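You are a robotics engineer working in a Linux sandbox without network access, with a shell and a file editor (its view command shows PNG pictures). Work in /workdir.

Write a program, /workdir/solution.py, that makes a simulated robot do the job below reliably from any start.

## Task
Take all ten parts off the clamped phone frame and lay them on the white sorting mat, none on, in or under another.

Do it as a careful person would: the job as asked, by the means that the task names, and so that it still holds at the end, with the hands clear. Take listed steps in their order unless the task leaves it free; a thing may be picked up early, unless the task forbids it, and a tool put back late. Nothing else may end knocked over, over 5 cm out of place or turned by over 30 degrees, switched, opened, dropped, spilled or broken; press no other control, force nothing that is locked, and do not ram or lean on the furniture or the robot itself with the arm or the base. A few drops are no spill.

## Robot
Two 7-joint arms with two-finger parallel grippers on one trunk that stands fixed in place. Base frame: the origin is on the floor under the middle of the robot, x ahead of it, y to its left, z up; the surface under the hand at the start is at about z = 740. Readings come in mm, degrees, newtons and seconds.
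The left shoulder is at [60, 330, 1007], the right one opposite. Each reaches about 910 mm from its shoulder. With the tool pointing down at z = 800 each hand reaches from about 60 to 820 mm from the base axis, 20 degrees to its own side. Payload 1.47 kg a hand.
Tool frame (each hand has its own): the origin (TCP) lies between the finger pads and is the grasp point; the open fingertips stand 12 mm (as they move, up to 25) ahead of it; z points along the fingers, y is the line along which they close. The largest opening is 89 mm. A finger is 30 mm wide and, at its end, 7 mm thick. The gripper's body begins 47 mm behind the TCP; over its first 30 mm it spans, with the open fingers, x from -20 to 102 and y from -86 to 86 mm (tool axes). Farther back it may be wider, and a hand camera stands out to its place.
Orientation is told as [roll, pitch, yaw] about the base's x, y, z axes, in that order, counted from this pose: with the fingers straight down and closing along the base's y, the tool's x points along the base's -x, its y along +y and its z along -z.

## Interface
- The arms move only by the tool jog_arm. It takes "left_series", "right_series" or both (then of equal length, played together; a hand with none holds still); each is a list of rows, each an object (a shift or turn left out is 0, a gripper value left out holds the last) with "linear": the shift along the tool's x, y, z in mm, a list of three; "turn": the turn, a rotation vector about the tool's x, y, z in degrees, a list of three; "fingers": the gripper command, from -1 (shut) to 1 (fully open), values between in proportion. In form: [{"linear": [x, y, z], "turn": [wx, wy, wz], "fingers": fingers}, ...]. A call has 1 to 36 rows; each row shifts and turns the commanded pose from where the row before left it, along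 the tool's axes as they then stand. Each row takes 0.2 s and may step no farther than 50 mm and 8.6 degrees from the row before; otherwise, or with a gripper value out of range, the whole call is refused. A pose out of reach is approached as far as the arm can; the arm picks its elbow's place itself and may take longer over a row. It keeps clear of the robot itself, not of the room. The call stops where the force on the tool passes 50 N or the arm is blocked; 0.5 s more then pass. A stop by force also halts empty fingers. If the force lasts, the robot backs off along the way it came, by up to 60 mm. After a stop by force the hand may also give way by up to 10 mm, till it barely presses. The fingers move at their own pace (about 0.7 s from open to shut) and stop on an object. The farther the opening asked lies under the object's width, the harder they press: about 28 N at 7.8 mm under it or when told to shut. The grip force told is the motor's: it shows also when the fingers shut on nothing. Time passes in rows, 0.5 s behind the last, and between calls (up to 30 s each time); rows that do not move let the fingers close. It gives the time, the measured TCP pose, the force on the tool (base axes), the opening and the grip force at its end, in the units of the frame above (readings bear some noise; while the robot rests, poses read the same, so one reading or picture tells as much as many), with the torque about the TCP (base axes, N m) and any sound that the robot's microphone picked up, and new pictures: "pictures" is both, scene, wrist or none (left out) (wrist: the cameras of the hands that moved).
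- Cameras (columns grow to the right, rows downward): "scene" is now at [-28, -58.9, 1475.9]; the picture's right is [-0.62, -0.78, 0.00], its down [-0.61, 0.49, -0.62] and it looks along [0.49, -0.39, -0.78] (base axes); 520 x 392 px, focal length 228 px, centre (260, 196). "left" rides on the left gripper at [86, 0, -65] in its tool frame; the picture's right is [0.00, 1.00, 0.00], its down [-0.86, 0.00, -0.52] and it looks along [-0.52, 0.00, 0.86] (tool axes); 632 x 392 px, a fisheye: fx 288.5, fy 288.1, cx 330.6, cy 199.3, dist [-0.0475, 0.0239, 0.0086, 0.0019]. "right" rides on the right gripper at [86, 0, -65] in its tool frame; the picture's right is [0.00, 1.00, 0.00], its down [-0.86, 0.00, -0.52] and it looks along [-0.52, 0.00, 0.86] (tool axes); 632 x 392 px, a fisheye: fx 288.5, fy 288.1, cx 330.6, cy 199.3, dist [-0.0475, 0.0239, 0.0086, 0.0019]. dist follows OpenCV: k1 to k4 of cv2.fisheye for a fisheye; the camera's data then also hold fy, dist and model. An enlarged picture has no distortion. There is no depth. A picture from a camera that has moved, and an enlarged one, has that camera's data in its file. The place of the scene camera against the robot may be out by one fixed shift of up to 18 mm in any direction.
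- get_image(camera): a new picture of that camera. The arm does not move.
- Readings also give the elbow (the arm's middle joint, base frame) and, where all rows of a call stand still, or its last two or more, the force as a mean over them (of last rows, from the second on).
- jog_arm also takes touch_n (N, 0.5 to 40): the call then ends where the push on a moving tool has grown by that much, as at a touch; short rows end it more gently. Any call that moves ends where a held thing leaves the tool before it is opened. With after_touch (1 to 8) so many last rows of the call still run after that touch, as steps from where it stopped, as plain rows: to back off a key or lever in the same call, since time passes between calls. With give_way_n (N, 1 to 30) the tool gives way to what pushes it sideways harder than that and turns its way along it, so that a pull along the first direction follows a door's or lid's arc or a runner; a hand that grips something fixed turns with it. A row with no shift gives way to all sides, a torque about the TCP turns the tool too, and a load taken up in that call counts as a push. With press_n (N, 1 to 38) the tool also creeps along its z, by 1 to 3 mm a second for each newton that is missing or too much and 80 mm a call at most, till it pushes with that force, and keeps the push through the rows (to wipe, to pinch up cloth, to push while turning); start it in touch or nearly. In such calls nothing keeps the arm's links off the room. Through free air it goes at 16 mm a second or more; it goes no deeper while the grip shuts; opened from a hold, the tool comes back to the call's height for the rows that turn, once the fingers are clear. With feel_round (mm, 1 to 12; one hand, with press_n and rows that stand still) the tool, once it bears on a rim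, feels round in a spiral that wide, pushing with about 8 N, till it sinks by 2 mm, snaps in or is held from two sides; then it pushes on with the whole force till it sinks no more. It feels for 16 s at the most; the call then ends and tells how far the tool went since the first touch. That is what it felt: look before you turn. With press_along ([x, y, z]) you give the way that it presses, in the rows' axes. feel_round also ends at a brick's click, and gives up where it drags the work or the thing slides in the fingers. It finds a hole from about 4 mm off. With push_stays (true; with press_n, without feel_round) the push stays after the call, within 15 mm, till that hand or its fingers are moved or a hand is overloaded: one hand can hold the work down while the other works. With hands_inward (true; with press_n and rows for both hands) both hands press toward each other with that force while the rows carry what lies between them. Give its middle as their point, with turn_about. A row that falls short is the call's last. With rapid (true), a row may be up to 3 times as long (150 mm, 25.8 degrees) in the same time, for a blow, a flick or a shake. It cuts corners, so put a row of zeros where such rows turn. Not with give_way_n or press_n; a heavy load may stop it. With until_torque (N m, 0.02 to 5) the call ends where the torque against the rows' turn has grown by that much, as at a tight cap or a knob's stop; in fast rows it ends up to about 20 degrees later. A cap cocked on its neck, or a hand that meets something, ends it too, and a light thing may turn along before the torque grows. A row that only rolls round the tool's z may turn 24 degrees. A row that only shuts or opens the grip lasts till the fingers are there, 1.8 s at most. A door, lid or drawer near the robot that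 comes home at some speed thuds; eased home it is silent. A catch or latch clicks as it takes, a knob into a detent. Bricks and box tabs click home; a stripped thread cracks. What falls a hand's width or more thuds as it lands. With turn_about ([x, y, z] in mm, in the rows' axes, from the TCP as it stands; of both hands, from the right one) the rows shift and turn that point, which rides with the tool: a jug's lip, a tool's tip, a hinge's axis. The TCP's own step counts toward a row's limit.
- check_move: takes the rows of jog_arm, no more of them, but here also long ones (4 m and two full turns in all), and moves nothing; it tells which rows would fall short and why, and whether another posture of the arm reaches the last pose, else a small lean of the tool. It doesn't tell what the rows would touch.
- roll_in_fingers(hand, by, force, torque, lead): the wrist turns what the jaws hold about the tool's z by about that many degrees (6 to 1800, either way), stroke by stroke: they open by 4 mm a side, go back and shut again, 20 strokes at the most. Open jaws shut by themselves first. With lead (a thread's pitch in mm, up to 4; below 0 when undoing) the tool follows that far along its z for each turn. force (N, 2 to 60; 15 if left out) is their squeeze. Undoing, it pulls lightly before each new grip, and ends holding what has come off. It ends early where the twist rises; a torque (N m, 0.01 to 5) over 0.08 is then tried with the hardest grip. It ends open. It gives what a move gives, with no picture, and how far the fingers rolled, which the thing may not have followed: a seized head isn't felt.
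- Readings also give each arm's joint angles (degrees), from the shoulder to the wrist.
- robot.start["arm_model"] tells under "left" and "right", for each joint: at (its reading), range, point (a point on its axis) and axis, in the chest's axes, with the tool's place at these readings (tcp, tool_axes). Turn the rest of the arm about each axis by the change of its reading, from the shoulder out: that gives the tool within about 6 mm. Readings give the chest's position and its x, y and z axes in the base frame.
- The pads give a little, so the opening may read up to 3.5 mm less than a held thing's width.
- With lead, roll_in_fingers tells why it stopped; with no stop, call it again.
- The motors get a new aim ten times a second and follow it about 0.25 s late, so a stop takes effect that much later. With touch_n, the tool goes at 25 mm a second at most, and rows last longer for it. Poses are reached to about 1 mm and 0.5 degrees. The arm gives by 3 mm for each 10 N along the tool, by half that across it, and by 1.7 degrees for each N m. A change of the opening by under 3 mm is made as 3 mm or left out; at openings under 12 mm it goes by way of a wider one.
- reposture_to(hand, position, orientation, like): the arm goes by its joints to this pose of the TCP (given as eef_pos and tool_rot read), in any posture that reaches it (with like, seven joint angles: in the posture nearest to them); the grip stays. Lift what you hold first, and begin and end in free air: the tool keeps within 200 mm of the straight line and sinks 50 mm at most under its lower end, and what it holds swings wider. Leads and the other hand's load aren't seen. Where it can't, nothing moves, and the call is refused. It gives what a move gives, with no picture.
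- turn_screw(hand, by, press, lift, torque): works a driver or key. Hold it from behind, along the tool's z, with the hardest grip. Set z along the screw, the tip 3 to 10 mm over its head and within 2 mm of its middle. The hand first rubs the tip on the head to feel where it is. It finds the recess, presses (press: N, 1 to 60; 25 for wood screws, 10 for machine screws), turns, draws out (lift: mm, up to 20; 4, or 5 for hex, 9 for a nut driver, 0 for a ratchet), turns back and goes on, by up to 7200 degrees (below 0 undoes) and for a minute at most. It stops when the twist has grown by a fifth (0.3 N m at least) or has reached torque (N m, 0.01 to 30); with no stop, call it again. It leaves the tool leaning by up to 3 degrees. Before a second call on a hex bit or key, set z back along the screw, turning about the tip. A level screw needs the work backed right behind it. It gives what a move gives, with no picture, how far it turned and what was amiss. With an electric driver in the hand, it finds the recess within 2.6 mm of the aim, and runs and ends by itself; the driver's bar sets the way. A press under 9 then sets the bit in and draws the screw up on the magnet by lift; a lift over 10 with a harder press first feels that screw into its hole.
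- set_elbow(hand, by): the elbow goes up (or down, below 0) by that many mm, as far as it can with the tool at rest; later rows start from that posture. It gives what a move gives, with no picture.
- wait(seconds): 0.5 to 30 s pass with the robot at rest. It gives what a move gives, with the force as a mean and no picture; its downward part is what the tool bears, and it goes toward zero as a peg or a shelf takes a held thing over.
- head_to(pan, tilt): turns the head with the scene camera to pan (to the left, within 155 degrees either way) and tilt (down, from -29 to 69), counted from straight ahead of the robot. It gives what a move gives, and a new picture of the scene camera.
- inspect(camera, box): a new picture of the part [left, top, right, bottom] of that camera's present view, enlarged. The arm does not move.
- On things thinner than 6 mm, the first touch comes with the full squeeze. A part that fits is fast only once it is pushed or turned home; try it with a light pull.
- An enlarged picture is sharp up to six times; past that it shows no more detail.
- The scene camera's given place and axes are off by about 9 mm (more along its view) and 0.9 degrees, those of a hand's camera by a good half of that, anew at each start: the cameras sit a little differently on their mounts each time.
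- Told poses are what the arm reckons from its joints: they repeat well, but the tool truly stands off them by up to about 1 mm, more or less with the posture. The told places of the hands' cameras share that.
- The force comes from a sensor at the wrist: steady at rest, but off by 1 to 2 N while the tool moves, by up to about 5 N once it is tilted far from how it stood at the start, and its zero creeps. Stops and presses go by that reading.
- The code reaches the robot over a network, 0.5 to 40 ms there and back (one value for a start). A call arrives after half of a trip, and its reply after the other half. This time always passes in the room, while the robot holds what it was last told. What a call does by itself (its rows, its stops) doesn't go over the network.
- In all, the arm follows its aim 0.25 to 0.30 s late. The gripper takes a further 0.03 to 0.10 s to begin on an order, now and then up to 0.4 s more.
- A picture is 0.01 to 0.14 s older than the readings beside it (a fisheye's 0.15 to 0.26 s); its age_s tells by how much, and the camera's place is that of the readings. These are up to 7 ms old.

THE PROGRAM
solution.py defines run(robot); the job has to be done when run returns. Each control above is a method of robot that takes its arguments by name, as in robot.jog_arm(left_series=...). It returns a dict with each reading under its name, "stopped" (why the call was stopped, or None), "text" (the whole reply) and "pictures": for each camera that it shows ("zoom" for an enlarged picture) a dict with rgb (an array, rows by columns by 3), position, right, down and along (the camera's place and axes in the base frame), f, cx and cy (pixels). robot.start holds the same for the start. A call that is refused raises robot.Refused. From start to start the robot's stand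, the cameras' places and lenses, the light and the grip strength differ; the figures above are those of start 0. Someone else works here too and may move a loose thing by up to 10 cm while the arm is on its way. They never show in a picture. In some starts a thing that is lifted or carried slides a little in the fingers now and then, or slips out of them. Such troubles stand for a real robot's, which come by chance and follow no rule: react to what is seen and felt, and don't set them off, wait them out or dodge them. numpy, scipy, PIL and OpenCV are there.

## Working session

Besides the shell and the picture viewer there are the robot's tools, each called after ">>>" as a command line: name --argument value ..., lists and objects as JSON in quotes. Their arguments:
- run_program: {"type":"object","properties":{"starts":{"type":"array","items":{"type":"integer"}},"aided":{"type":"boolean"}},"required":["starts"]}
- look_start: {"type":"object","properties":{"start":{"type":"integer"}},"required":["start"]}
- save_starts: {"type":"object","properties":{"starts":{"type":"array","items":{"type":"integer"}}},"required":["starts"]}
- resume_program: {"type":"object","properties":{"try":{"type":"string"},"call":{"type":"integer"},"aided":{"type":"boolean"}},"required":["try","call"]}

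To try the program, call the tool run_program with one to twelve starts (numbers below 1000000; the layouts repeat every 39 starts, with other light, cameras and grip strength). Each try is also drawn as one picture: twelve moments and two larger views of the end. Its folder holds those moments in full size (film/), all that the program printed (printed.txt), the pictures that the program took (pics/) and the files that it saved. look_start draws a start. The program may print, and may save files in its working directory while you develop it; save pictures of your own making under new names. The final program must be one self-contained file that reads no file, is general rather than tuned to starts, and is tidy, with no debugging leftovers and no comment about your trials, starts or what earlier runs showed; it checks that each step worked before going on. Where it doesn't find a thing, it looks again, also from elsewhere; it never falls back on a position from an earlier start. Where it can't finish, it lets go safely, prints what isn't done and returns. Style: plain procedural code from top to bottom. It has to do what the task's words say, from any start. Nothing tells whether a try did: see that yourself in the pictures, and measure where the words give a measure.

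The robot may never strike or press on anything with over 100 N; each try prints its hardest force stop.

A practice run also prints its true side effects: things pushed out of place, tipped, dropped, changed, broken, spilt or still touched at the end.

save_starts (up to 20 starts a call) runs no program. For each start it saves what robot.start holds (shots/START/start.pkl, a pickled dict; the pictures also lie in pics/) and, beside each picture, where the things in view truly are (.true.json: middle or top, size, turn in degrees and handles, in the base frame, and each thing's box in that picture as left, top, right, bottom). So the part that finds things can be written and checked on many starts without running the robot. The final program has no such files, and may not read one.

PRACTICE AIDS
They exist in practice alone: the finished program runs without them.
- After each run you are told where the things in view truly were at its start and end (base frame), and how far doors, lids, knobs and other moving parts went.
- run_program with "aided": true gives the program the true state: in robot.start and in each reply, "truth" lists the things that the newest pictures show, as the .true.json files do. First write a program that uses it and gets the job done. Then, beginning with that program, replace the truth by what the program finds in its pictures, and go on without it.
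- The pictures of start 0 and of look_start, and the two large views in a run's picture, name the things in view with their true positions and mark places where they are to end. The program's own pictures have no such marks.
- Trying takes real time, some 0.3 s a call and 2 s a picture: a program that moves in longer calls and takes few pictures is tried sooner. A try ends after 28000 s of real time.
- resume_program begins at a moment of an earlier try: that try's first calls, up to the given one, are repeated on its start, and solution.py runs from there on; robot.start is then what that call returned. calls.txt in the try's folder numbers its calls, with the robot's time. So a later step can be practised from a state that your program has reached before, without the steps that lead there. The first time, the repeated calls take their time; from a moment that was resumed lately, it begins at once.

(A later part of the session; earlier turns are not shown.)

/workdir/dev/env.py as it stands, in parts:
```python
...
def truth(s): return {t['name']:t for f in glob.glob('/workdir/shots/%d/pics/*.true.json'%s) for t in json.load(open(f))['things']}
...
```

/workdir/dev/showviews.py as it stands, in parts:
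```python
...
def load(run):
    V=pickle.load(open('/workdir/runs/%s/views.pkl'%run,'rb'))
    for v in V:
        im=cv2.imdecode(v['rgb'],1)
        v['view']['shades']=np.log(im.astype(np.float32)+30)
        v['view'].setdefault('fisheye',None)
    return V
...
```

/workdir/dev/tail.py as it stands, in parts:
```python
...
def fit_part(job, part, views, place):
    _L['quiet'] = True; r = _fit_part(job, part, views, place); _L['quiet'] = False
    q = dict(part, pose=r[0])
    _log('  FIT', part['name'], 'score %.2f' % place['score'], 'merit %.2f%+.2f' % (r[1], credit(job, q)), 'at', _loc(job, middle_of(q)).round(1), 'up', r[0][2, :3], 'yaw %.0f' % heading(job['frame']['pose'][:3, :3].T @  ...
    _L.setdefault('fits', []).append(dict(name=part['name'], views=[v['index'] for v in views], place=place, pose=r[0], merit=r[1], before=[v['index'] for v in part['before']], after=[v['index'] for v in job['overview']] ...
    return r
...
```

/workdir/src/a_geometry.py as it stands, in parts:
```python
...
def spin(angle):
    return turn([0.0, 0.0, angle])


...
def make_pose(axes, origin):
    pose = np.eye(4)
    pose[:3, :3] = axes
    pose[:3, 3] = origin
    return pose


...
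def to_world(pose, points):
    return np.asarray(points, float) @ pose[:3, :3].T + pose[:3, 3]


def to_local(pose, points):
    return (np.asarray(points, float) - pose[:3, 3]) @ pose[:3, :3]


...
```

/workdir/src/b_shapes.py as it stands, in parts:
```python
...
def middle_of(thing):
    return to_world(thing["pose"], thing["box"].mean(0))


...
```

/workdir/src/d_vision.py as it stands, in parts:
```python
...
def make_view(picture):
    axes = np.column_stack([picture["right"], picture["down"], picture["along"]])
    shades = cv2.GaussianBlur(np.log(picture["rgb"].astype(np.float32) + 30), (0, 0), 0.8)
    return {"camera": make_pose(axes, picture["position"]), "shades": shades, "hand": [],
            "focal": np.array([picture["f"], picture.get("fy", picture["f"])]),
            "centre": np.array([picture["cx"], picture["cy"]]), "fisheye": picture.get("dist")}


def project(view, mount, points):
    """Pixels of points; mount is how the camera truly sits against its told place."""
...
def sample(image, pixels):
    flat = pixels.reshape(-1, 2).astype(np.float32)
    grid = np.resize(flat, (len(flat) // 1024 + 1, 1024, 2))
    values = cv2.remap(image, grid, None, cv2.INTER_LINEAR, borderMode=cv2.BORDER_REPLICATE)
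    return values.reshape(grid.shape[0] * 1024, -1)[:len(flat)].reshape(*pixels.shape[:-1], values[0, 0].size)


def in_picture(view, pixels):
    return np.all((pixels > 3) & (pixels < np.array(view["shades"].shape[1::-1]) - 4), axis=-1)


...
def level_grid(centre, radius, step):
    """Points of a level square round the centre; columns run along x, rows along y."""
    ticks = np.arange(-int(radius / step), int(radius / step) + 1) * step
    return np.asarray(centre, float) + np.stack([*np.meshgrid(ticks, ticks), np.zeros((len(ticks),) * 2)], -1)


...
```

```bash
cd /workdir && ls runs | tail -22; cat dev/x_fling.py; for r in runs/043*; do echo $r; grep -h "PLAN\|FIT\|SLIDE\|False\|locate" $r/log.txt | cut -c1-150 | head -50; done
```

```text
035_start56
035_start57
035_start58
035_start60
035_start61
035_start62
036_start60
037_start54
037_start60
038_start54
038_start60
039_start60
040_start60
041_start60
042_start20
042_start41
042_start60
042_start61
042_start63
042_start9
043_start20
043_start60


# ---- dev: carry the small parts again and again with different squeezes; note where those that slip end up
_NAMES = {'vibration motor': 'motor', 'small camera': 'small camera', 'large camera': 'large camera', 'earpiece': 'earpiece'}
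def _true(job, part):
    T = job['robot'].get_image(camera='right').get('truth') or []
    T = T['things'] if isinstance(T, dict) else T
    return [_loc(job, np.array(t['centre'])).round() for t in T if _NAMES[part['name']] in t['name']]
_set_opening = set_opening
def set_opening(job, w):
    _set_opening(job, job['width'] - 2.5 if w == 0 and job.get('mode') == 'G' else w)
def carry(job, part, grip):
    goal = grip["spot"] @ grip["hold"]; start = part['pose'] @ grip['hold']
    rise = max(780 - outline_of(part)[:, 2].min(), 12)
    def lost(phase):
        if holding(job): return False
        at = _loc(job, (job['tool'] @ np.linalg.inv(grip['hold']))[:3, 3]).round()
        job['robot'].wait(seconds=1.5)
        _log('SLIP', job['mode'], part['name'][:5], phase, at, _true(job, part)); return True
    move(job, shifted(start, rise * UP), 6)
    if lost('rise'): return False
    if job['mode'] == 'E':
        set_opening(job, job['opening'] - 2)
        if lost('ease'): return False
    _log('HELD', job['mode'], part['name'][:5], job['reading']['right_grip_force'])
    A = job['frame']['pose'][:3, :3]; over = shifted(goal, 40 * UP)
    u = _loc(job, over[:3, 3])[0]
    for pose in (shifted(over, A @ [200 - u, 0, 0]), shifted(over, A @ [340 - u, 0, 0]), shifted(over, A @ [200 - u, 0, 0]), over):
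        move(job, pose, 16, level=True)
        if lost('way'): return False
    move(job, shifted(goal, 14 * UP), 8)
    if not move(job, shifted(goal, 3 * UP), 2.5, touch_n=2.5):
        move(job, shifted(goal, -3 * UP), 1.2, touch_n=2)
    return not lost('down')
def _view(*a): pass
def _run(robot):
    job = start_job(robot); survey(job)
    small = [p for p in job['parts'] if p['name'] in _NAMES]
    order = [small[0], small[2], small[0], small[3], small[0], small[1], small[0]]
    for k in range(_N):
        part = order[k % 7]; job['mode'] = 'FEG'[k % 3]
        if part['place'] == 'lost': continue
        part['tries'] = 8; part['failed'] = []
        grip = plan_transfer(job, part)
        if not grip: _log('NOPLAN', part['name']); continue
        job['width'] = grip['width']
        if part['place'] == 'mat': part['place'] = 'loose'
        transfer(job, part, grip)
        if part['place'] == 'lost': check_parts(job)
        del _L['views'][:-40]
def _verdict(robot): pass
_N = 105
runs/043_start20
  190   FIT vibration motor score 0.29 merit 0.14+0.11 at [325.5 -90.1   2.1] up [-0.06 -0.03 -1.  ] yaw 63 v 14
  190   locate vibration motor True
  261   FIT vibration motor score 0.30 merit 0.14+0.00 at [323.  -92.3   1.9] up [-0.04 -0.05 -1.  ] yaw 61 v 21
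  273   FIT vibration motor score 0.20 merit 0.07+0.10 at [ 411.9 -104.3    3.6] up [ 0.99 -0.1   0.07] yaw 76 v 24
  285   FIT vibration motor score 0.07 merit 0.13+0.01 at [ 22.8 -34.5  26.4] up [-0.98 -0.04  0.2 ] yaw -108 v 27
  297   FIT vibration motor score 0.07 merit 0.01+0.03 at [57.7 -7.5 26.7] up [0.13 0.96 0.26] yaw -93 v 30
  323   FIT vibration motor score 0.33 merit 0.14+0.00 at [323.2 -92.5   1.9] up [0.02 0.06 1.  ] yaw -179 v 36
  333   FIT vibration motor score 0.20 merit 0.05+0.12 at [405.1 -99.4   3.2] up [-0.02  0.94 -0.33] yaw -179 v 39
  344   FIT vibration motor score 0.18 merit 0.01+0.00 at [406.1  81.5   6.8] up [ 0.11 -0.06 -0.99] yaw -173 v 42
  355   FIT vibration motor score 0.07 merit 0.04+0.09 at [76.7 -6.3 27. ] up [-0.38  0.77 -0.51] yaw -75 v 45
  366   FIT vibration motor score 0.06 merit 0.03+0.11 at [ 394.8 -111.7    3.7] up [ 0.94 -0.14 -0.31] yaw -30 v 48
  376   FIT vibration motor score 0.06 merit 0.04+0.12 at [74.5  3.4 25. ] up [ 1.   -0.05  0.06] yaw -127 v 51
  388   FIT vibration motor score 0.06 merit 0.13+0.00 at [323.1 -92.6   2.4] up [-0.11  0.02  0.99] yaw 47 v 54
  398   FIT vibration motor score 0.06 merit 0.01+0.00 at [ 311.4 -212.2    4.2] up [ 0.91 -0.26 -0.32] yaw -136 v 57
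  398   locate vibration motor True
  432   aim_at vibration motor False
  451   FIT vibration motor score 0.27 merit 0.14+0.00 at [323.  -92.2   2.1] up [-0.03 -0.04 -1.  ] yaw 74 v 43
  463   FIT vibration motor score 0.24 merit 0.04+0.12 at [ 405.2 -105.2    5.8] up [-0.02 -0.03 -1.  ] yaw -153 v 46
  474   FIT vibration motor score 0.21 merit 0.02+0.12 at [396.2 -52.1   3.4] up [ 0.06 -1.   -0.07] yaw 5 v 49
  486   FIT vibration motor score 0.11 merit 0.04+0.09 at [404.4 -51.3   2.8] up [-0.   -1.    0.09] yaw 114 v 52
  516   FIT vibration motor score 0.30 merit 0.15+0.00 at [323.1 -92.4   2.2] up [-0.04 -0.08  1.  ] yaw -5 v 58
  529   FIT vibration motor score 0.29 merit 0.14+0.00 at [323.  -92.4   2.1] up [0.03 0.06 1.  ] yaw -174 v 61
  541   FIT vibration motor score 0.24 merit 0.03+0.12 at [ 408.4 -104.2    2.9] up [-0.99  0.01 -0.16] yaw -165 v 64
  552   FIT vibration motor score 0.21 merit 0.04+0.09 at [383.1 -59.2   3.6] up [-0.93 -0.21 -0.3 ] yaw -48 v 67
  563   FIT vibration motor score 0.18 merit -0.00+0.00 at [406.  82.   7.] up [ 0.07 -0.16 -0.98] yaw -172 v 70
  574   FIT vibration motor score 0.07 merit 0.17+0.04 at [18.9 -5.5 33.3] up [-0.98  0.02  0.18] yaw -81 v 73
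  585   FIT vibration motor score 0.06 merit 0.04+0.08 at [78.  15.7 26.1] up [-0.08 -1.    0.02] yaw -90 v 76
  597   FIT vibration motor score 0.06 merit 0.01+0.08 at [320.3 -96.1   4. ] up [-0.01 -1.    0.07] yaw 138 v 79
  597   locate vibration motor True
  611   take_hold vibration motor False
  630   FIT vibration motor score 0.25 merit 0.14-0.03 at [21.4 -4.5 32.9] up [-0.03 -0.98  0.22] yaw 176 v 43
  642   FIT vibration motor score 0.17 merit 0.06+0.07 at [78.8 15.8 25.6] up [ 0.04 -0.98 -0.19] yaw -90 v 46
  654   FIT vibration motor score 0.17 merit 0.13+0.05 at [ 19.6 -34.5  25.2] up [-0.09 -0.98  0.17] yaw 176 v 49
  665   FIT vibration motor score 0.17 merit 0.09+0.02 at [25.1 35.  24.7] up [-0.99  0.05 -0.11] yaw -115 v 52
  665   locate vibration motor True
  708   take_hold vibration motor False
  730   FIT vibration motor score 0.17 merit 0.06+0.09 at [78.9 17.4 26.2] up [-0.19 -0.96 -0.19] yaw -92 v 43
  742   FIT vibration motor score 0.14 merit 0.04+0.12 at [76.6  4.4 24.1] up [ 1.    0.01 -0.01] yaw 65 v 46
  754   FIT vibration motor score 0.12 merit 0.15+0.00 at [323.  -92.    2.1] up [-0.04 -0.05 -1.  ] yaw 66 v 49
  765   FIT vibration motor score 0.12 merit 0.09+0.00 at [66.4 37.7 25.4] up [ 0.11 -0.99 -0.07] yaw -6 v 52
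  789   FIT vibration motor score 0.19 merit 0.13+0.00 at [-62.3 -37.6  25.7] up [-0.94 -0.2  -0.29] yaw -54 v 58
  801   FIT vibration motor score 0.17 merit 0.04+0.10 at [78.6 18.3 25.8] up [0.04 1.   0.01] yaw 90 v 61
  813   FIT vibration motor score 0.16 merit 0.06+0.01 at [-62.2 -30.6  26.7] up [ 0.07 -0.85  0.53] yaw -180 v 64
  825   FIT vibration motor score 0.15 merit 0.08+0.00 at [ 62.9 -35.3  27.1] up [-0.01 -0.9  -0.43] yaw -7 v 67
  837   FIT vibration motor score 0.14 merit 0.03+0.12 at [75.2  4.6 25.8] up [0.99 0.08 0.1 ] yaw 151 v 70
  850   FIT vibration motor score 0.13 merit 0.15+0.00 at [323.2 -91.9   2.2] up [-0.01 -0.01  1.  ] yaw -173 v 73
  861   FIT vibration motor score 0.09 merit 0.13+0.00 at [95.8  1.2 24.4] up [-0.76  0.32  0.57] yaw -144 v 76
  872   FIT vibration motor score 0.09 merit 0.13+0.00 at [95.5  1.3 24.9] up [-0.8   0.27  0.53] yaw -148 v 79
  873   locate vibration motor True
  940   FIT vibration motor score 0.29 merit 0.14+0.04 at [15.2 -2.3 31.5] up [-0.08  0.98  0.18] yaw -8 v 43
runs/043_start60
  256   FIT large camera score 0.21 merit 0.13+0.12 at [225.6 -19.5   4.4] up [ 0.05  0.   -1.  ] yaw 81 v 17
  256   locate large camera True
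  748   FIT vibration motor score 0.22 merit 0.04+0.12 at [ 324.7 -109.6    6.9] up [-0.02 -0.04 -1.  ] yaw 64 v 40
  759   FIT vibration motor score 0.22 merit 0.02+0.12 at [ 353.7 -103.7    3.7] up [ 0.15 -0.97 -0.2 ] yaw -119 v 43
  770   FIT vibration motor score 0.16 merit 0.03+0.12 at [299.3 -65.4   4.7] up [0.1  0.96 0.25] yaw -7 v 46
  781   FIT vibration motor score 0.07 merit 0.16+0.04 at [15.1 -6.3 31.9] up [-0.98  0.02 -0.18] yaw -94 v 49
  782   locate vibration motor True
  823   take_hold vibration motor False
  845   FIT vibration motor score 0.25 merit 0.15+0.01 at [15.  -6.9 32.8] up [-0.88 -0.38 -0.28] yaw -30 v 43
  857   FIT vibration motor score 0.24 merit 0.16+0.07 at [ 26.6 -12.1  30. ] up [ 0.06 -0.96 -0.28] yaw 5 v 46
  870   FIT vibration motor score 0.21 merit 0.10+0.06 at [-68.  -39.2  22.8] up [ 0.23  0.92 -0.3 ] yaw 176 v 49
  882   FIT vibration motor score 0.21 merit 0.11+0.08 at [23.5 35.3 25.3] up [-0.95 -0.17 -0.25] yaw -51 v 52
  882   locate vibration motor True
  922   take_hold vibration motor False
  944   FIT vibration motor score 0.25 merit 0.08+0.05 at [26.7 35.2 24.7] up [ 0.05 -0.94 -0.32] yaw 1 v 43
  958   FIT vibration motor score 0.24 merit 0.06+0.12 at [ 36.8 -16.6  28.7] up [ 0.94  0.07 -0.32] yaw 103 v 46
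  970   FIT vibration motor score 0.23 merit 0.16+0.00 at [14.5 -6.6 32.3] up [-0.94  0.25 -0.25] yaw -137 v 49
  981   FIT vibration motor score 0.21 merit 0.10+0.05 at [-69.4 -38.   25.9] up [ 0.07 -0.95 -0.31] yaw 1 v 52
  981   locate vibration motor True
  992   take_hold vibration motor False
 1014   FIT vibration motor score 0.26 merit 0.14+0.00 at [ 30.3 -12.2  29.3] up [ 0.25 -0.89  0.38] yaw 174 v 43
 1027   FIT vibration motor score 0.24 merit 0.10+0.07 at [23.8 35.3 24.8] up [ 0.02 -0.96 -0.29] yaw 1 v 46
 1040   FIT vibration motor score 0.21 merit 0.09+0.10 at [-70.1 -33.4  26.1] up [-0.33 -0.85  0.42] yaw -164 v 49
 1052   FIT vibration motor score 0.21 merit 0.15+0.00 at [14.  -6.4 32.6] up [-0.95 -0.17 -0.26] yaw -57 v 52
 1052   locate vibration motor True
 1093   take_hold vibration motor False
 1119   FIT vibration motor score 0.25 merit 0.11+0.09 at [-80.7 -29.5  19.9] up [ 0.95 -0.05 -0.3 ] yaw -5 v 43
 1134   FIT vibration motor score 0.25 merit 0.11+0.04 at [ 28.7 -11.9  30.5] up [-0.79 -0.51  0.33] yaw -151 v 46
 1148   FIT vibration motor score 0.23 merit 0.16-0.00 at [13.8 -6.5 31.8] up [-0.97 -0.09 -0.21] yaw -67 v 49
 1163   FIT vibration motor score 0.19 merit 0.11+0.10 at [  6.9 -37.9  26.1] up [ 0.85 -0.39 -0.34] yaw 41 v 52
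 1163   locate vibration motor True
 1242   FIT vibration motor score 0.18 merit 0.12+0.00 at [  7.  -37.8  26.7] up [ 0.86  0.36 -0.36] yaw 139 v 43
 1255   FIT vibration motor score 0.17 merit 0.09+0.04 at [ 90.1 -12.2  25.5] up [ 0.18 -0.95 -0.27] yaw -87 v 46
 1269   FIT vibration motor score 0.17 merit 0.08+0.06 at [ 76.  -19.   24.7] up [ 0.05 -0.97 -0.25] yaw -90 v 49
 1281   FIT vibration motor score 0.16 merit 0.08+0.07 at [113.  -35.6  11.6] up [ 0.91 -0.17  0.37] yaw 26 v 52
 1310   FIT vibration motor score 0.24 merit 0.10+0.00 at [29.3 -8.4 31.9] up [-0.25  0.97 -0.01] yaw -2 v 58
 1323   FIT vibration motor score 0.22 merit 0.17+0.00 at [13.9 -6.  32.2] up [ 0.09 -0.99  0.12] yaw 180 v 61
 1336   FIT vibration motor score 0.21 merit 0.10+0.00 at [-68.6 -34.7  24.8] up [-0.99  0.    0.14] yaw -94 v 64
 1350   FIT vibration motor score 0.20 merit 0.11+0.00 at [  8.9 -37.6  26. ] up [-0.97  0.09 -0.21] yaw -114 v 67
 1362   FIT vibration motor score 0.19 merit 0.05+0.00 at [ 43.7 -17.3  30.2] up [ 0.99 -0.06 -0.16] yaw 71 v 70
 1376   FIT vibration motor score 0.15 merit 0.05+0.06 at [ 75.7 -19.   24.3] up [ 0.99  0.01 -0.15] yaw 2 v 73
 1388   FIT vibration motor score 0.12 merit 0.07+0.01 at [78.  -9.4 25.6] up [-1.    0.06 -0.04] yaw 125 v 76
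 1401   FIT vibration motor score 0.11 merit 0.11+0.12 at [ 19.3 -35.1  24.7] up [ 0.02 -0.97  0.23] yaw 180 v 79
 1401   locate vibration motor True
 1449   lower_fingers vibration motor False
 1478   FIT vibration motor score 0.17 merit 0.12+0.00 at [ 12.  -37.2  25.8] up [ 0.9   0.28 -0.34] yaw 128 v 43
 1492   FIT vibration motor score 0.10 merit 0.09+0.00 at [ 12.1 -11.1  32. ] up [-0.97 -0.06 -0.23] yaw -70 v 46
 1505   FIT vibration motor score 0.09 merit 0.13+0.00 at [95.2  2.5 25.1] up [-0.86  0.23  0.45] yaw -148 v 49
 1519   FIT vibration motor score 0.09 merit 0.10+0.00 at [98.9  0.2 17.3] up [-0.11 -0.09  0.99] yaw -58 v 52
 1549   FIT vibration motor score 0.26 merit 0.13+0.00 at [27.2 -7.9 31.2] up [-0.01  1.    0.07] yaw 0 v 58
```

```bash
cd /workdir && cat dev/showviews.py dev/crops.py dev/t_chg.py dev/env.py
```

```text
import sys; sys.path.insert(0,'/workdir/dev')
from env import *
def load(run):
    V=pickle.load(open('/workdir/runs/%s/views.pkl'%run,'rb'))
    for v in V:
        im=cv2.imdecode(v['rgb'],1)
        v['view']['shades']=np.log(im.astype(np.float32)+30)
        v['view'].setdefault('fisheye',None)
    return V
if __name__=='__main__':
    V=load(sys.argv[1]); idx=[int(a) for a in sys.argv[2:]]
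    sheet([rgb(V[i]['view']) for i in idx],2,'/workdir/v/views.png')
    print([V[i]['view']['shades'].shape for i in idx])
import sys; sys.path.insert(0,'/workdir/dev')
from showviews import *
def crop(v,p,r=75,size=400,label='',things=(),world=False):
    j=v['job']; c=np.array(p,float) if world else to_world(j['frame']['pose'],p)
    im=overlay(v['view'],j['mount'],things,1) if False else rgb(v['view'])
    q=project(v['view'],j['mount'],c); s=np.linalg.norm(project(v['view'],j['mount'],c+[r,0,0])-q)
    k=size/2/s; M=np.array([[k,0,size/2-q[0]*k],[0,k,size/2-q[1]*k]])
    im=cv2.warpAffine(im,M,(size,size),flags=cv2.INTER_CUBIC)
    for t in things:
        pts,_=edge_samples(t['blocks'],0.6); pts=to_world(t['pose'],pts); vis=~hidden([t],(v['view']['camera']@j['mount'])[:3,3],pts)
        for x,y in (project(v['view'],j['mount'],pts[vis])*k+M[:,2]).round().astype(int):
            if 0<=x<size and 0<=y<size: im[y,x]=(255,0,255)
    cv2.putText(im,str(label),(5,22),0,0.7,(0,0,255),2); return im
if __name__=='__main__':
    V=load(sys.argv[1]); u,v,z,r=map(float,sys.argv[2].split(','))
    sheet([crop(V[int(i)],[u,v,z],r,label=i) for i in sys.argv[3:]],3,'/workdir/v/views.png')
import sys; sys.path.insert(0,'/workdir/dev')
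from env import *
run=sys.argv[1]; V=pickle.load(open('/workdir/runs/%s/views.pkl'%run,'rb'))
get=lambda i: dict({'fisheye':None},**V[i]['view'])|{'shades':np.log(cv2.imdecode(V[i]['rgb'],1).astype(np.float32)+30)}
a,b=int(sys.argv[2]),int(sys.argv[3]); job=V[b]['job']; P=job['frame']['pose']
g=to_world(P,level_grid([0,0,24],125,1.0))[60:190]
ims=[np.clip(np.exp(sample(get(i)['shades'],project(get(i),job['mount'],g)))-30,0,255)[...,::-1].astype('u1') for i in (a,b)]
ims.append(cv2.cvtColor((255*changes(get(b),get(a),job['mount'],g)).astype('u1'),8))
cv2.imwrite('/workdir/v/a.png',cv2.resize(np.hstack(ims),None,fx=1.6,fy=1.6))
import glob,pickle,sys,time,json,cv2,numpy as np
np.set_printoptions(precision=2,suppress=True,linewidth=170)
for f in sorted(glob.glob('/workdir/src/*.py')): exec(compile(open(f).read(),f,'exec'))
def rgb(view): return np.clip(np.exp(view['shades'])-30,0,255).astype('u1')[...,::-1].copy()
def overlay(view,mount,things,scale=2,others=(),colour=(255,0,255),im=None):
    if im is None: im=cv2.resize(rgb(view),None,fx=scale,fy=scale,interpolation=cv2.INTER_CUBIC)
    for t in things:
        p,_=edge_samples(t['blocks'],0.5)
        p=to_world(t['pose'],p); k=~hidden(list(things)+list(others),(view['camera']@mount)[:3,3],p)
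        for q in (project(view,mount,p[k])+0.5)*scale-0.5:
            x,y=int(round(q[0])),int(round(q[1]))
            if 0<=x<im.shape[1] and 0<=y<im.shape[0]: im[y,x]=colour
    return im
def truth(s): return {t['name']:t for f in glob.glob('/workdir/shots/%d/pics/*.true.json'%s) for t in json.load(open(f))['things']}
def sheet(ims,n,path):
    h=max(i.shape[0] for i in ims); w=max(i.shape[1] for i in ims)
    ims=[cv2.copyMakeBorder(i,0,h-i.shape[0],0,w-i.shape[1],0) for i in ims]
    while len(ims)%n: ims.append(np.zeros_like(ims[0]))
    cv2.imwrite(path,np.vstack([np.hstack(ims[i:i+n]) for i in range(0,len(ims),n)]))
```

```bash
cd /workdir && python - <<'E'
import sys; sys.path.insert(0,'dev')
from crops import *
V=load('043_start20')
print(len(V))
F=pickle.load(open('runs/043_start20/fits.pkl','rb'))
print([(f['views'],round(f['merit'],2)) for f in F[:8]])
for i,v in enumerate(V):
    j=v['job']; p=[p for p in j['parts'] if 'motor' in p['name']][0]
    cam=v['view']['camera']; 
    ax=cam[:3,2]; hit=cam[:3,3]+ax*(742-cam[2,3])/ax[2]
    print(i,to_local(j['frame']['pose'],hit).round()[:2],end='; ')
E
ls runs/043_start20/pics | wc -l
```

```text
40
[([14, 15, 16], np.float64(0.14)), ([21, 22, 23], np.float64(0.14)), ([24, 25, 26], np.float64(0.07)), ([27, 28, 29], np.float64(0.13)), ([30, 31, 32], np.float64(0.01)), ([36, 37, 38], np.float64(0.14)), ([39, 40, 41], np.float64(0.05)), ([42, 43, 44], np.float64(0.01))]
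0 [ 72. -48.]; 1 [ 94. -25.]; 2 [403.  81.]; 3 [ 403. -109.]; 4 [396. -70.]; 5 [404.  82.]; 6 [ 402. -110.]; 7 [396. -70.]; 8 [404.  82.]; 9 [ 403. -110.]; 10 [395. -71.]; 11 [404.  80.]; 12 [ 403. -110.]; 13 [395. -69.]; 14 [403.  82.]; 15 [ 403. -109.]; 16 [395. -71.]; 17 [404.  82.]; 18 [ 404. -111.]; 19 [396. -71.]; 20 [404.  83.]; 21 [ 404. -110.]; 22 [397. -71.]; 23 [404.  82.]; 24 [ 403. -109.]; 25 [396. -70.]; 26 [403.  81.]; 27 [ 403. -110.]; 28 [261. -76.]; 29 [ 19. -82.]; 30 [ 398. -104.]; 31 [ 392. -117.]; 32 [ 405. -124.]; 33 [396. -71.]; 34 [402.  82.]; 35 [ 404. -115.]; 36 [396. -70.]; 37 [403.  81.]; 38 [ 402. -111.]; 39 [395. -70.]; 1002
```

```bash
cd /workdir && python - <<'E'
import pickle,glob
for f in sorted(glob.glob('runs/*/fits.pkl')):
    F=pickle.load(open(f,'rb'))
    if F: print(f.split('/')[1],len(F),'before' in F[0],end=' | ')
E
echo; grep -h "FIT\|locate\|carry\|take_hold.*False\|aim_at.*False" runs/027_start*/log.txt | cut -c7-130 | head -40
```

```text
026_start9 38 True | 027_start8 13 True | 027_start9 16 True | 028_start9 1 True | 029_start41 1 True | 029_start48 1 True | 033_start43 17 True | 033_start44 11 True | 033_start46 11 True | 033_start48 25 True | 034_start48 7 True | 035_start60 4 True | 035_start61 2 True | 037_start54 21 True | 037_start60 19 True | 038_start54 20 True | 038_start60 141 True | 042_start20 5 True | 042_start41 1 True | 042_start60 1 True | 042_start61 4 True | 042_start9 7 True | 043_start20 122 True | 043_start60 150 True | 
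  FIT loudspeaker score 0.33 merit 0.19+0.12 at [137.2 -38.9   6.9] up [ 0.38 -0.12 -0.92] yaw 162 v 12
  locate loudspeaker True
  carry loudspeaker True
  FIT ribbon connector score 0.30 merit 0.25+0.00 at [  5.1 -10.6  27.7] up [ 0.02 -0.01  1.  ] yaw 180 v 21
  locate ribbon connector True
  carry ribbon connector True
  FIT antenna cover score 0.39 merit 0.20+0.12 at [140.4  18.3   6.5] up [-0.12  0.23 -0.97] yaw -61 v 30
  locate antenna cover True
  carry antenna cover True
  FIT battery score 0.48 merit 0.35+0.00 at [ 8.7  1.7 27.5] up [0.05 0.01 1.  ] yaw -12 v 39
  locate battery True
  carry battery True
  FIT main board score 0.17 merit 0.18+0.12 at [111.  -18.   15.9] up [-0.39  0.01  0.92] yaw -1 v 48
  locate main board True
  carry main board True
  FIT vibration motor score 0.27 merit 0.18+0.12 at [ -0.4 -24.4  26.7] up [ 0.12 -0.99 -0.08] yaw 95 v 57
  locate vibration motor True
  carry vibration motor True
  FIT large camera score 0.19 merit 0.11+0.12 at [53.3 22.4 26.7] up [ 0.27 -0.15 -0.95] yaw 54 v 66
  FIT large camera score 0.19 merit 0.04+0.12 at [82.3 16.8 29. ] up [-1.   -0.04 -0.04] yaw 46 v 69
  FIT large camera score 0.16 merit 0.03+0.03 at [62.  34.7 29.1] up [0.94 0.32 0.1 ] yaw -160 v 72
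  FIT large camera score 0.13 merit -0.02+0.07 at [-2.  -4.3 28.4] up [ 0.08  0.99 -0.13] yaw -0 v 75
  locate large camera True
  carry large camera True
  FIT small camera score 0.32 merit 0.11+0.12 at [113.5 -23.4   9.8] up [ 0.    0.04 -1.  ] yaw -0 v 84
  locate small camera True
  carry small camera True
  FIT earpiece score 0.43 merit 0.27+0.12 at [127.9  22.2   8.5] up [0.01 0.01 1.  ] yaw -29 v 93
  locate earpiece True
  carry earpiece True
  FIT charging board score 0.27 merit 0.25+0.12 at [17.5 11.9 25.4] up [-0.02  0.07  1.  ] yaw 13 v 102
  locate charging board True
  carry charging board True
  FIT loudspeaker score 0.38 merit 0.21+0.12 at [19.7 -9.4 30.6] up [ 0.01 -0.13  0.99] yaw 177 v 12
  locate loudspeaker True
  carry loudspeaker True
  FIT ribbon connector score 0.32 merit 0.27+0.12 at [111.6 -22.   17.6] up [-0.28  0.05  0.96] yaw 8 v 21
  locate ribbon connector True
  carry ribbon connector True
  FIT antenna cover score 0.39 merit 0.25+0.12 at [109.4   7.   16.7] up [-0.52  0.09  0.85] yaw 9 v 30
```

```bash
cd /workdir && cat > dev/t_label.py <<'E'
import sys; sys.path.insert(0,'/workdir/dev')
from env import *
import re
from multiprocessing import Pool
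RUNS='027_start8 027_start9 028_start9 029_start41 029_start48 033_start43 033_start44 033_start46 033_start48 034_start48 035_start60 035_start61 037_start54 037_start60 038_start54 038_start60 042_start20 042_start41 042_start60 042_start61 042_start9'.split()
def one(run):
    F=pickle.load(open('/workdir/runs/%s/fits.pkl'%run,'rb')); V=pickle.load(open('/workdir/runs/%s/views.pkl'%run,'rb'))
    get=lambda i: dict({'fisheye':None},**V[i]['view'])|{'shades':np.log(cv2.imdecode(V[i]['rgb'],1).astype(np.float32)+30)}
    L=open('/workdir/runs/%s/log.txt'%run).read().split('\n'); k=0; group=[]; pend={}
    for l in L:
        m=re.search(r'FIT (.*) score \S+ merit (-?\d\.\d\d)([+-]\d\.\d\d)',l)
        if m: F[k].update(total=float(m[2])+float(m[3]),label='?'); group.append(F[k]); k+=1
        m=re.search(r'locate (.*) (True|False)',l)
        if m:
            if m[2]=='True':
                b=max(group,key=lambda f:f['total']); pend[m[1]]=(b,group)
            group=[]
        m=re.search(r'(take_hold) (.*) (True|False)',l)
        if m and m[2] in pend:
            b,g=pend.pop(m[2])
            if m[3]=='True':
                for f in g: f['label']='T' if np.linalg.norm(f['pose'][:2,3]-b['pose'][:2,3])<5 else 'F'
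            else: b['label']='x'
    for b,g in pend.values():
        for f in g: f['label']='t' if np.linalg.norm(f['pose'][:2,3]-b['pose'][:2,3])<5 else 'f'
    out=[]
    for f in F[:40]:
        job=dict(V[f['views'][0]]['job']); part=[p for p in job['parts'] if p['name']==f['name']][0]
        pose,mer=fit_part(job,part,[get(i) for i in f['views']],f['place'])
        pic=lambda i: dict(V[i]['view'],rgb=V[i]['rgb'],frame=V[i]['job']['frame']['pose'],index=i)
        nxt=lambda i: V[min(i+1,len(V)-1)]['job']['frame']['pose']
        out.append(dict(run=run,name=f['name'],label='F' if run=='038_start60' and 'motor' in f['name'] else f['label'],pose=pose,merit=mer,job=job,part=part,view=f['views'][0],score=f['place']['score'],
                        before=[dict(pic(i),frame=nxt(f['before'][1])) for i in f['before']],after=[dict(pic(i),frame=job['frame']['pose']) for i in f['after']]))
    return out
if __name__=='__main__':
    with Pool(4) as p: D=sum(p.map(one,RUNS,1),[])
    pickle.dump(D,open('/workdir/dev/labelled.pkl','wb')); print(len(D),[sum(d['label']==c for d in D) for c in 'TFtfx?'])
E
nproc; time OMP_NUM_THREADS=1 python dev/t_label.py
```

```text
2
227 [71, 45, 24, 9, 11, 67]
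real	2m23.028s
user	4m14.011s
sys	0m21.846s
```

```bash
cd /workdir && cat > dev/t_credit.py <<'E'
import sys; sys.path.insert(0,'/workdir/dev')
from env import *
D=pickle.load(open('/workdir/dev/labelled.pkl','rb'))
def sh(v): return dict({'fisheye':None},**v)|{'shades':np.log(cv2.imdecode(v['rgb'],1).astype(np.float32)+30)}
def changes2(now, before, mount, grid, sigma=6, comp=True):
    def detail(view, points):
        pixels = project(view, mount, points)
        shades = sample(view["shades"], pixels)
        return shades - cv2.GaussianBlur(shades, (0, 0), sigma), in_picture(view, pixels)
    new, shown = detail(now, grid)
    differs = 0.2
    for motion in (np.eye(4), before["frame"] @ np.linalg.inv(now["frame"]))[:1+comp]:
        old, shown_before = detail(before, to_world(motion, grid))
        excess = np.maximum(new - cv2.dilate(old, np.ones((3, 3))), cv2.erode(old, np.ones((3, 3))) - new).max(2)
        differs = np.minimum(differs, cv2.GaussianBlur(excess.clip(0, 0.2) * shown * shown_before, (0, 0), 1.5))
    return cv2.dilate(((differs - 0.02) / 0.06).clip(0, 1), np.ones((5, 5)))
rows=[]
for d in D:
    part=dict(d['part'],pose=d['pose']); job=d['job']; m=middle_of(part); grid=level_grid(m,80,1.0)
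    cells=(to_world(part['pose'],part['points'])-grid[0,0])[:,:2]
    pairs=[(sh(a),sh(b)) for a,b in zip(d['after'],d['before'])]
    c=[max(sample(f(a,b,job['mount'],grid),cells).mean() for a,b in pairs) for f in (changes,lambda *a:changes2(*a,comp=False),changes2,lambda *a:changes2(*a,sigma=12))]
    was=np.linalg.norm(m-part['was'])/np.linalg.norm(part['box'][1]) if 'was' in part else -1
    rows.append((d['label'],d['run'][:3]+d['run'][9:],d['name'][:7].replace(' ','_'),d['view'],d['merit'],*c,was,d['score'],*to_local(job['frame']['pose'],m),np.sort(np.abs(d['pose'][2,:3]))[1],abs(d['pose'][2,2])))
pickle.dump(rows,open('/workdir/dev/rows.pkl','wb'))
E
python dev/t_credit.py; python - <<'E'
import pickle,numpy as np
R=pickle.load(open('/workdir/dev/rows.pkl','rb'))
fmt=lambda r:'%s %s %s v%d m%.2f c %.1f %.1f %.1f %.1f was%.1f s%.2f @%.0f,%.0f,%.0f z%.1f'%(*r[:14],r[15])
print('TRUE with low merit or low change');
for r in R:
    if r[0] in 'Tt' and (r[4]<0.15 or r[7]<0.75): print(fmt(r))
print('FALSE with merit>.09')
for r in R:
    if r[0] in 'Ffx' and r[4]>0.09: print(fmt(r))
E
```

```text
TRUE with low merit or low change
T 0278 main_bo v48 m0.14 c 1.0 1.0 1.0 1.0 was2.3 s0.17 @113,-18,19 z1.0
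T 0278 large_c v66 m0.11 c 1.0 1.0 1.0 1.0 was1.1 s0.19 @53,22,27 z1.0
T 0278 small_c v84 m0.10 c 1.0 1.0 1.0 1.0 was5.6 s0.32 @114,-23,10 z1.0
T 0279 vibrati v63 m0.33 c 0.1 0.1 0.1 0.1 was0.2 s0.27 @-61,-28,25 z1.0
T 0279 large_c v81 m0.09 c 1.0 1.0 1.0 1.0 was8.4 s0.31 @161,-7,5 z1.0
T 0279 large_c v84 m0.10 c 1.0 1.0 1.0 1.0 was8.4 s0.23 @161,-7,5 z0.9
T 02948 vibrati v27 m0.32 c 0.0 0.0 0.0 0.0 was0.4 s0.39 @-62,-29,24 z1.0
T 03343 vibrati v45 m0.14 c 1.0 1.0 1.0 1.0 was5.9 s0.34 @-16,-42,20 z0.1
t 03343 large_c v54 m0.12 c 0.9 1.0 1.0 1.0 was23.5 s0.24 @336,-56,4 z1.0
t 03343 small_c v69 m0.07 c 1.0 1.0 1.0 1.0 was25.0 s0.24 @274,-97,4 z1.0
T 03344 small_c v63 m0.14 c 1.0 1.0 1.0 1.0 was22.6 s0.30 @264,-33,4 z1.0
T 03344 earpiec v75 m0.13 c 1.0 1.0 1.0 1.0 was14.0 s0.41 @192,-18,6 z1.0
T 03346 ribbon_ v27 m0.19 c 0.0 0.0 0.0 0.0 was0.0 s0.30 @-11,-7,30 z1.0
T 03348 loudspe v12 m0.12 c 1.0 1.0 1.0 1.0 was4.5 s0.37 @12,-2,32 z1.0
t 03348 large_c v66 m0.10 c 1.0 1.0 1.0 1.0 was11.1 s0.21 @194,-15,7 z0.0
T 03348 small_c v81 m0.06 c 0.9 1.0 1.0 1.0 was24.0 s0.22 @270,-74,4 z1.0
T 03348 earpiec v99 m0.15 c 1.0 1.0 1.0 1.0 was9.4 s0.38 @146,-26,2 z1.0
t 03448 battery v5 m0.36 c 0.0 0.0 0.0 0.0 was0.1 s0.48 @205,-61,3 z1.0
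T 03448 vibrati v36 m0.25 c 0.9 0.9 0.6 0.6 was0.3 s0.45 @64,-32,24 z1.0
T 03560 main_bo v24 m0.24 c 0.2 0.1 0.1 0.2 was0.0 s0.23 @36,0,25 z1.0
t 03754 ribbon_ v32 m0.27 c 0.0 0.0 0.0 0.0 was0.0 s0.26 @404,31,0 z1.0
t 03754 loudspe v38 m0.32 c 0.0 0.0 0.0 0.0 was0.1 s0.35 @394,-112,2 z1.0
T 03754 antenna v125 m0.13 c 1.0 1.0 1.0 1.0 was3.1 s0.32 @334,-56,2 z1.0
t 03760 ribbon_ v35 m0.29 c 0.0 0.0 0.0 0.0 was0.0 s0.28 @347,-75,1 z1.0
t 03760 loudspe v41 m0.33 c 0.0 0.0 0.0 0.0 was0.1 s0.34 @331,-114,2 z1.0
T 03760 antenna v101 m0.08 c 0.9 0.8 0.8 0.8 was1.9 s0.27 @197,-72,4 z1.0
T 03760 antenna v104 m0.07 c 0.8 0.8 0.8 0.8 was1.9 s0.24 @196,-71,3 z1.0
t 03854 ribbon_ v32 m0.29 c 0.0 0.0 0.0 0.0 was0.0 s0.27 @404,33,2 z1.0
t 03854 loudspe v38 m0.32 c 0.0 0.0 0.0 0.0 was0.1 s0.35 @395,-112,2 z1.0
T 03854 antenna v95 m0.19 c 0.2 0.2 0.2 0.2 was3.8 s0.13 @387,-63,2 z1.0
t 03860 ribbon_ v34 m0.30 c 0.0 0.0 0.0 0.0 was0.0 s0.28 @347,-71,2 z1.0
t 03860 loudspe v40 m0.32 c 0.0 0.0 0.0 0.0 was0.0 s0.34 @324,-111,2 z1.0
t 03860 antenna v67 m0.32 c 0.0 0.0 0.0 0.0 was3.9 s0.10 @251,-102,2 z1.0
T 04220 vibrati v42 m0.32 c 0.0 0.0 0.0 0.0 was0.1 s0.33 @-62,-27,25 z1.0
T 04261 vibrati v33 m0.33 c 0.0 0.0 0.0 0.0 was0.1 s0.38 @-63,-27,25 z1.0
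T 04261 vibrati v39 m0.32 c 0.0 0.0 0.0 0.0 was0.1 s0.35 @-62,-27,25 z1.0
T 0429 main_bo v24 m0.23 c 0.0 0.0 0.0 0.0 was0.1 s0.21 @36,-0,25 z1.0
T 0429 main_bo v30 m0.23 c 0.1 0.0 0.0 0.0 was0.1 s0.10 @36,-0,24 z1.0
T 0429 main_bo v36 m0.21 c 0.2 0.2 0.0 0.0 was0.1 s0.22 @36,-0,24 z1.0
FALSE with merit>.09
x 03343 vibrati v39 m0.13 c 1.0 1.0 1.0 1.0 was5.7 s0.34 @-18,-42,21 z0.1
x 03346 loudspe v12 m0.32 c 1.0 1.0 1.0 1.0 was14.5 s0.46 @170,-66,2 z1.0
x 03348 vibrati v60 m0.25 c 1.0 1.0 1.0 1.0 was15.5 s0.45 @65,-32,25 z1.0
x 03348 vibrati v140 m0.28 c 0.8 0.8 0.8 0.8 was0.2 s0.35 @67,-32,24 z1.0
x 03448 vibrati v20 m0.26 c 0.0 0.0 0.0 0.0 was0.1 s0.37 @64,-32,24 z1.0
F 03560 main_bo v27 m0.09 c 0.3 0.2 0.2 0.2 was0.2 s0.13 @36,7,23 z1.0
x 03754 antenna v110 m0.12 c 0.9 1.0 1.0 1.0 was3.4 s0.32 @335,-63,3 z1.0
F 03860 vibrati v52 m0.10 c 1.0 1.0 1.0 1.0 was12.6 s0.19 @39,1,24 z0.2
F 03860 vibrati v61 m0.10 c 1.0 1.0 1.0 1.0 was12.7 s0.12 @40,1,25 z0.2
F 03860 vibrati v70 m0.16 c 1.0 0.9 0.9 0.9 was12.5 s0.25 @38,1,25 z0.0
F 03860 vibrati v79 m0.11 c 0.3 0.2 0.1 0.2 was12.2 s0.19 @37,-3,25 z0.3
F 03860 vibrati v85 m0.10 c 0.2 0.1 0.1 0.2 was1.3 s0.15 @-62,-37,27 z0.3
F 03860 vibrati v94 m0.09 c 0.1 0.1 0.0 0.1 was12.7 s0.25 @40,0,25 z0.1
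F 03860 vibrati v100 m0.11 c 0.0 0.0 0.0 0.0 was12.1 s0.19 @37,-39,25 z0.2
F 03860 vibrati v103 m0.11 c 0.1 0.0 0.0 0.0 was12.6 s0.19 @39,1,24 z0.2
F 03860 vibrati v109 m0.11 c 0.1 0.0 0.0 0.1 was1.5 s0.16 @-59,-39,25 z0.2
```

```bash
cd /workdir && ls shots | head -50 | tr '\n' ' '; python - <<'E'
import cv2,glob,numpy as np
ims=[cv2.imread(glob.glob('/workdir/shots/%d/pics/*scene.png'%s)[0]) for s in (0,1,4,9)]
cv2.imwrite('/workdir/v/a.png',np.vstack([np.hstack(ims[:2]),np.hstack(ims[2:])]))
E
```

```text
0 1 10 11 12 13 14 15 16 17 18 19 2 20 21 22 23 24 25 26 27 28 29 3 30 31 32 33 34 35 36 37 38 4 5 6 7 8 9 
```

View /workdir/v/a.png

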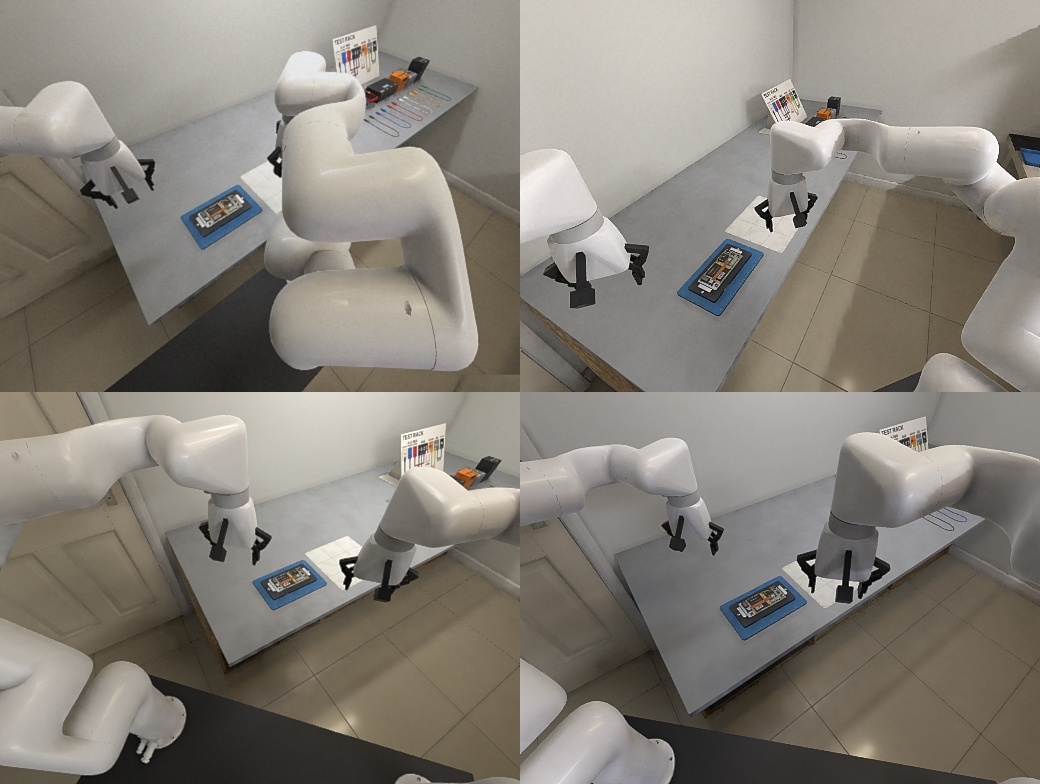

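```bash
cd /workdir && python - <<'E'
import sys; sys.path.insert(0,'dev')
from env import *
S=pickle.load(open('shots/0/start.pkl','rb')); v=make_view(S['pictures']['scene']); T=truth(0)
fr=[t for n,t in T.items() if 'frame' in n][0]; P=make_pose(spin(fr['yaw']),[*fr['centre'][:2],740])
def hit(x,y):
    r=v['camera'][:3,:3]@np.r_[(np.array([x,y])-v['centre'])/v['focal'],1]; e=v['camera'][:3,3]; return to_local(P,e+r*(740-e[2])/r[2]).round()
for n,p in dict(rack=(340,88),cord=(368,120),cord2=(398,136),box=(368,104),wall=(200,138),leftend=(120,260),matc=(250,180)).items(): print(n,hit(*p))
E
```

```text
rack [1151.  383.    0.]
cord [983.  48.   0.]
cord2 [ 982. -135.    0.]
box [1127.  149.    0.]
wall [167. 491.   0.]
leftend [-369.   78.    0.]
matc [193.  97.   0.]
```

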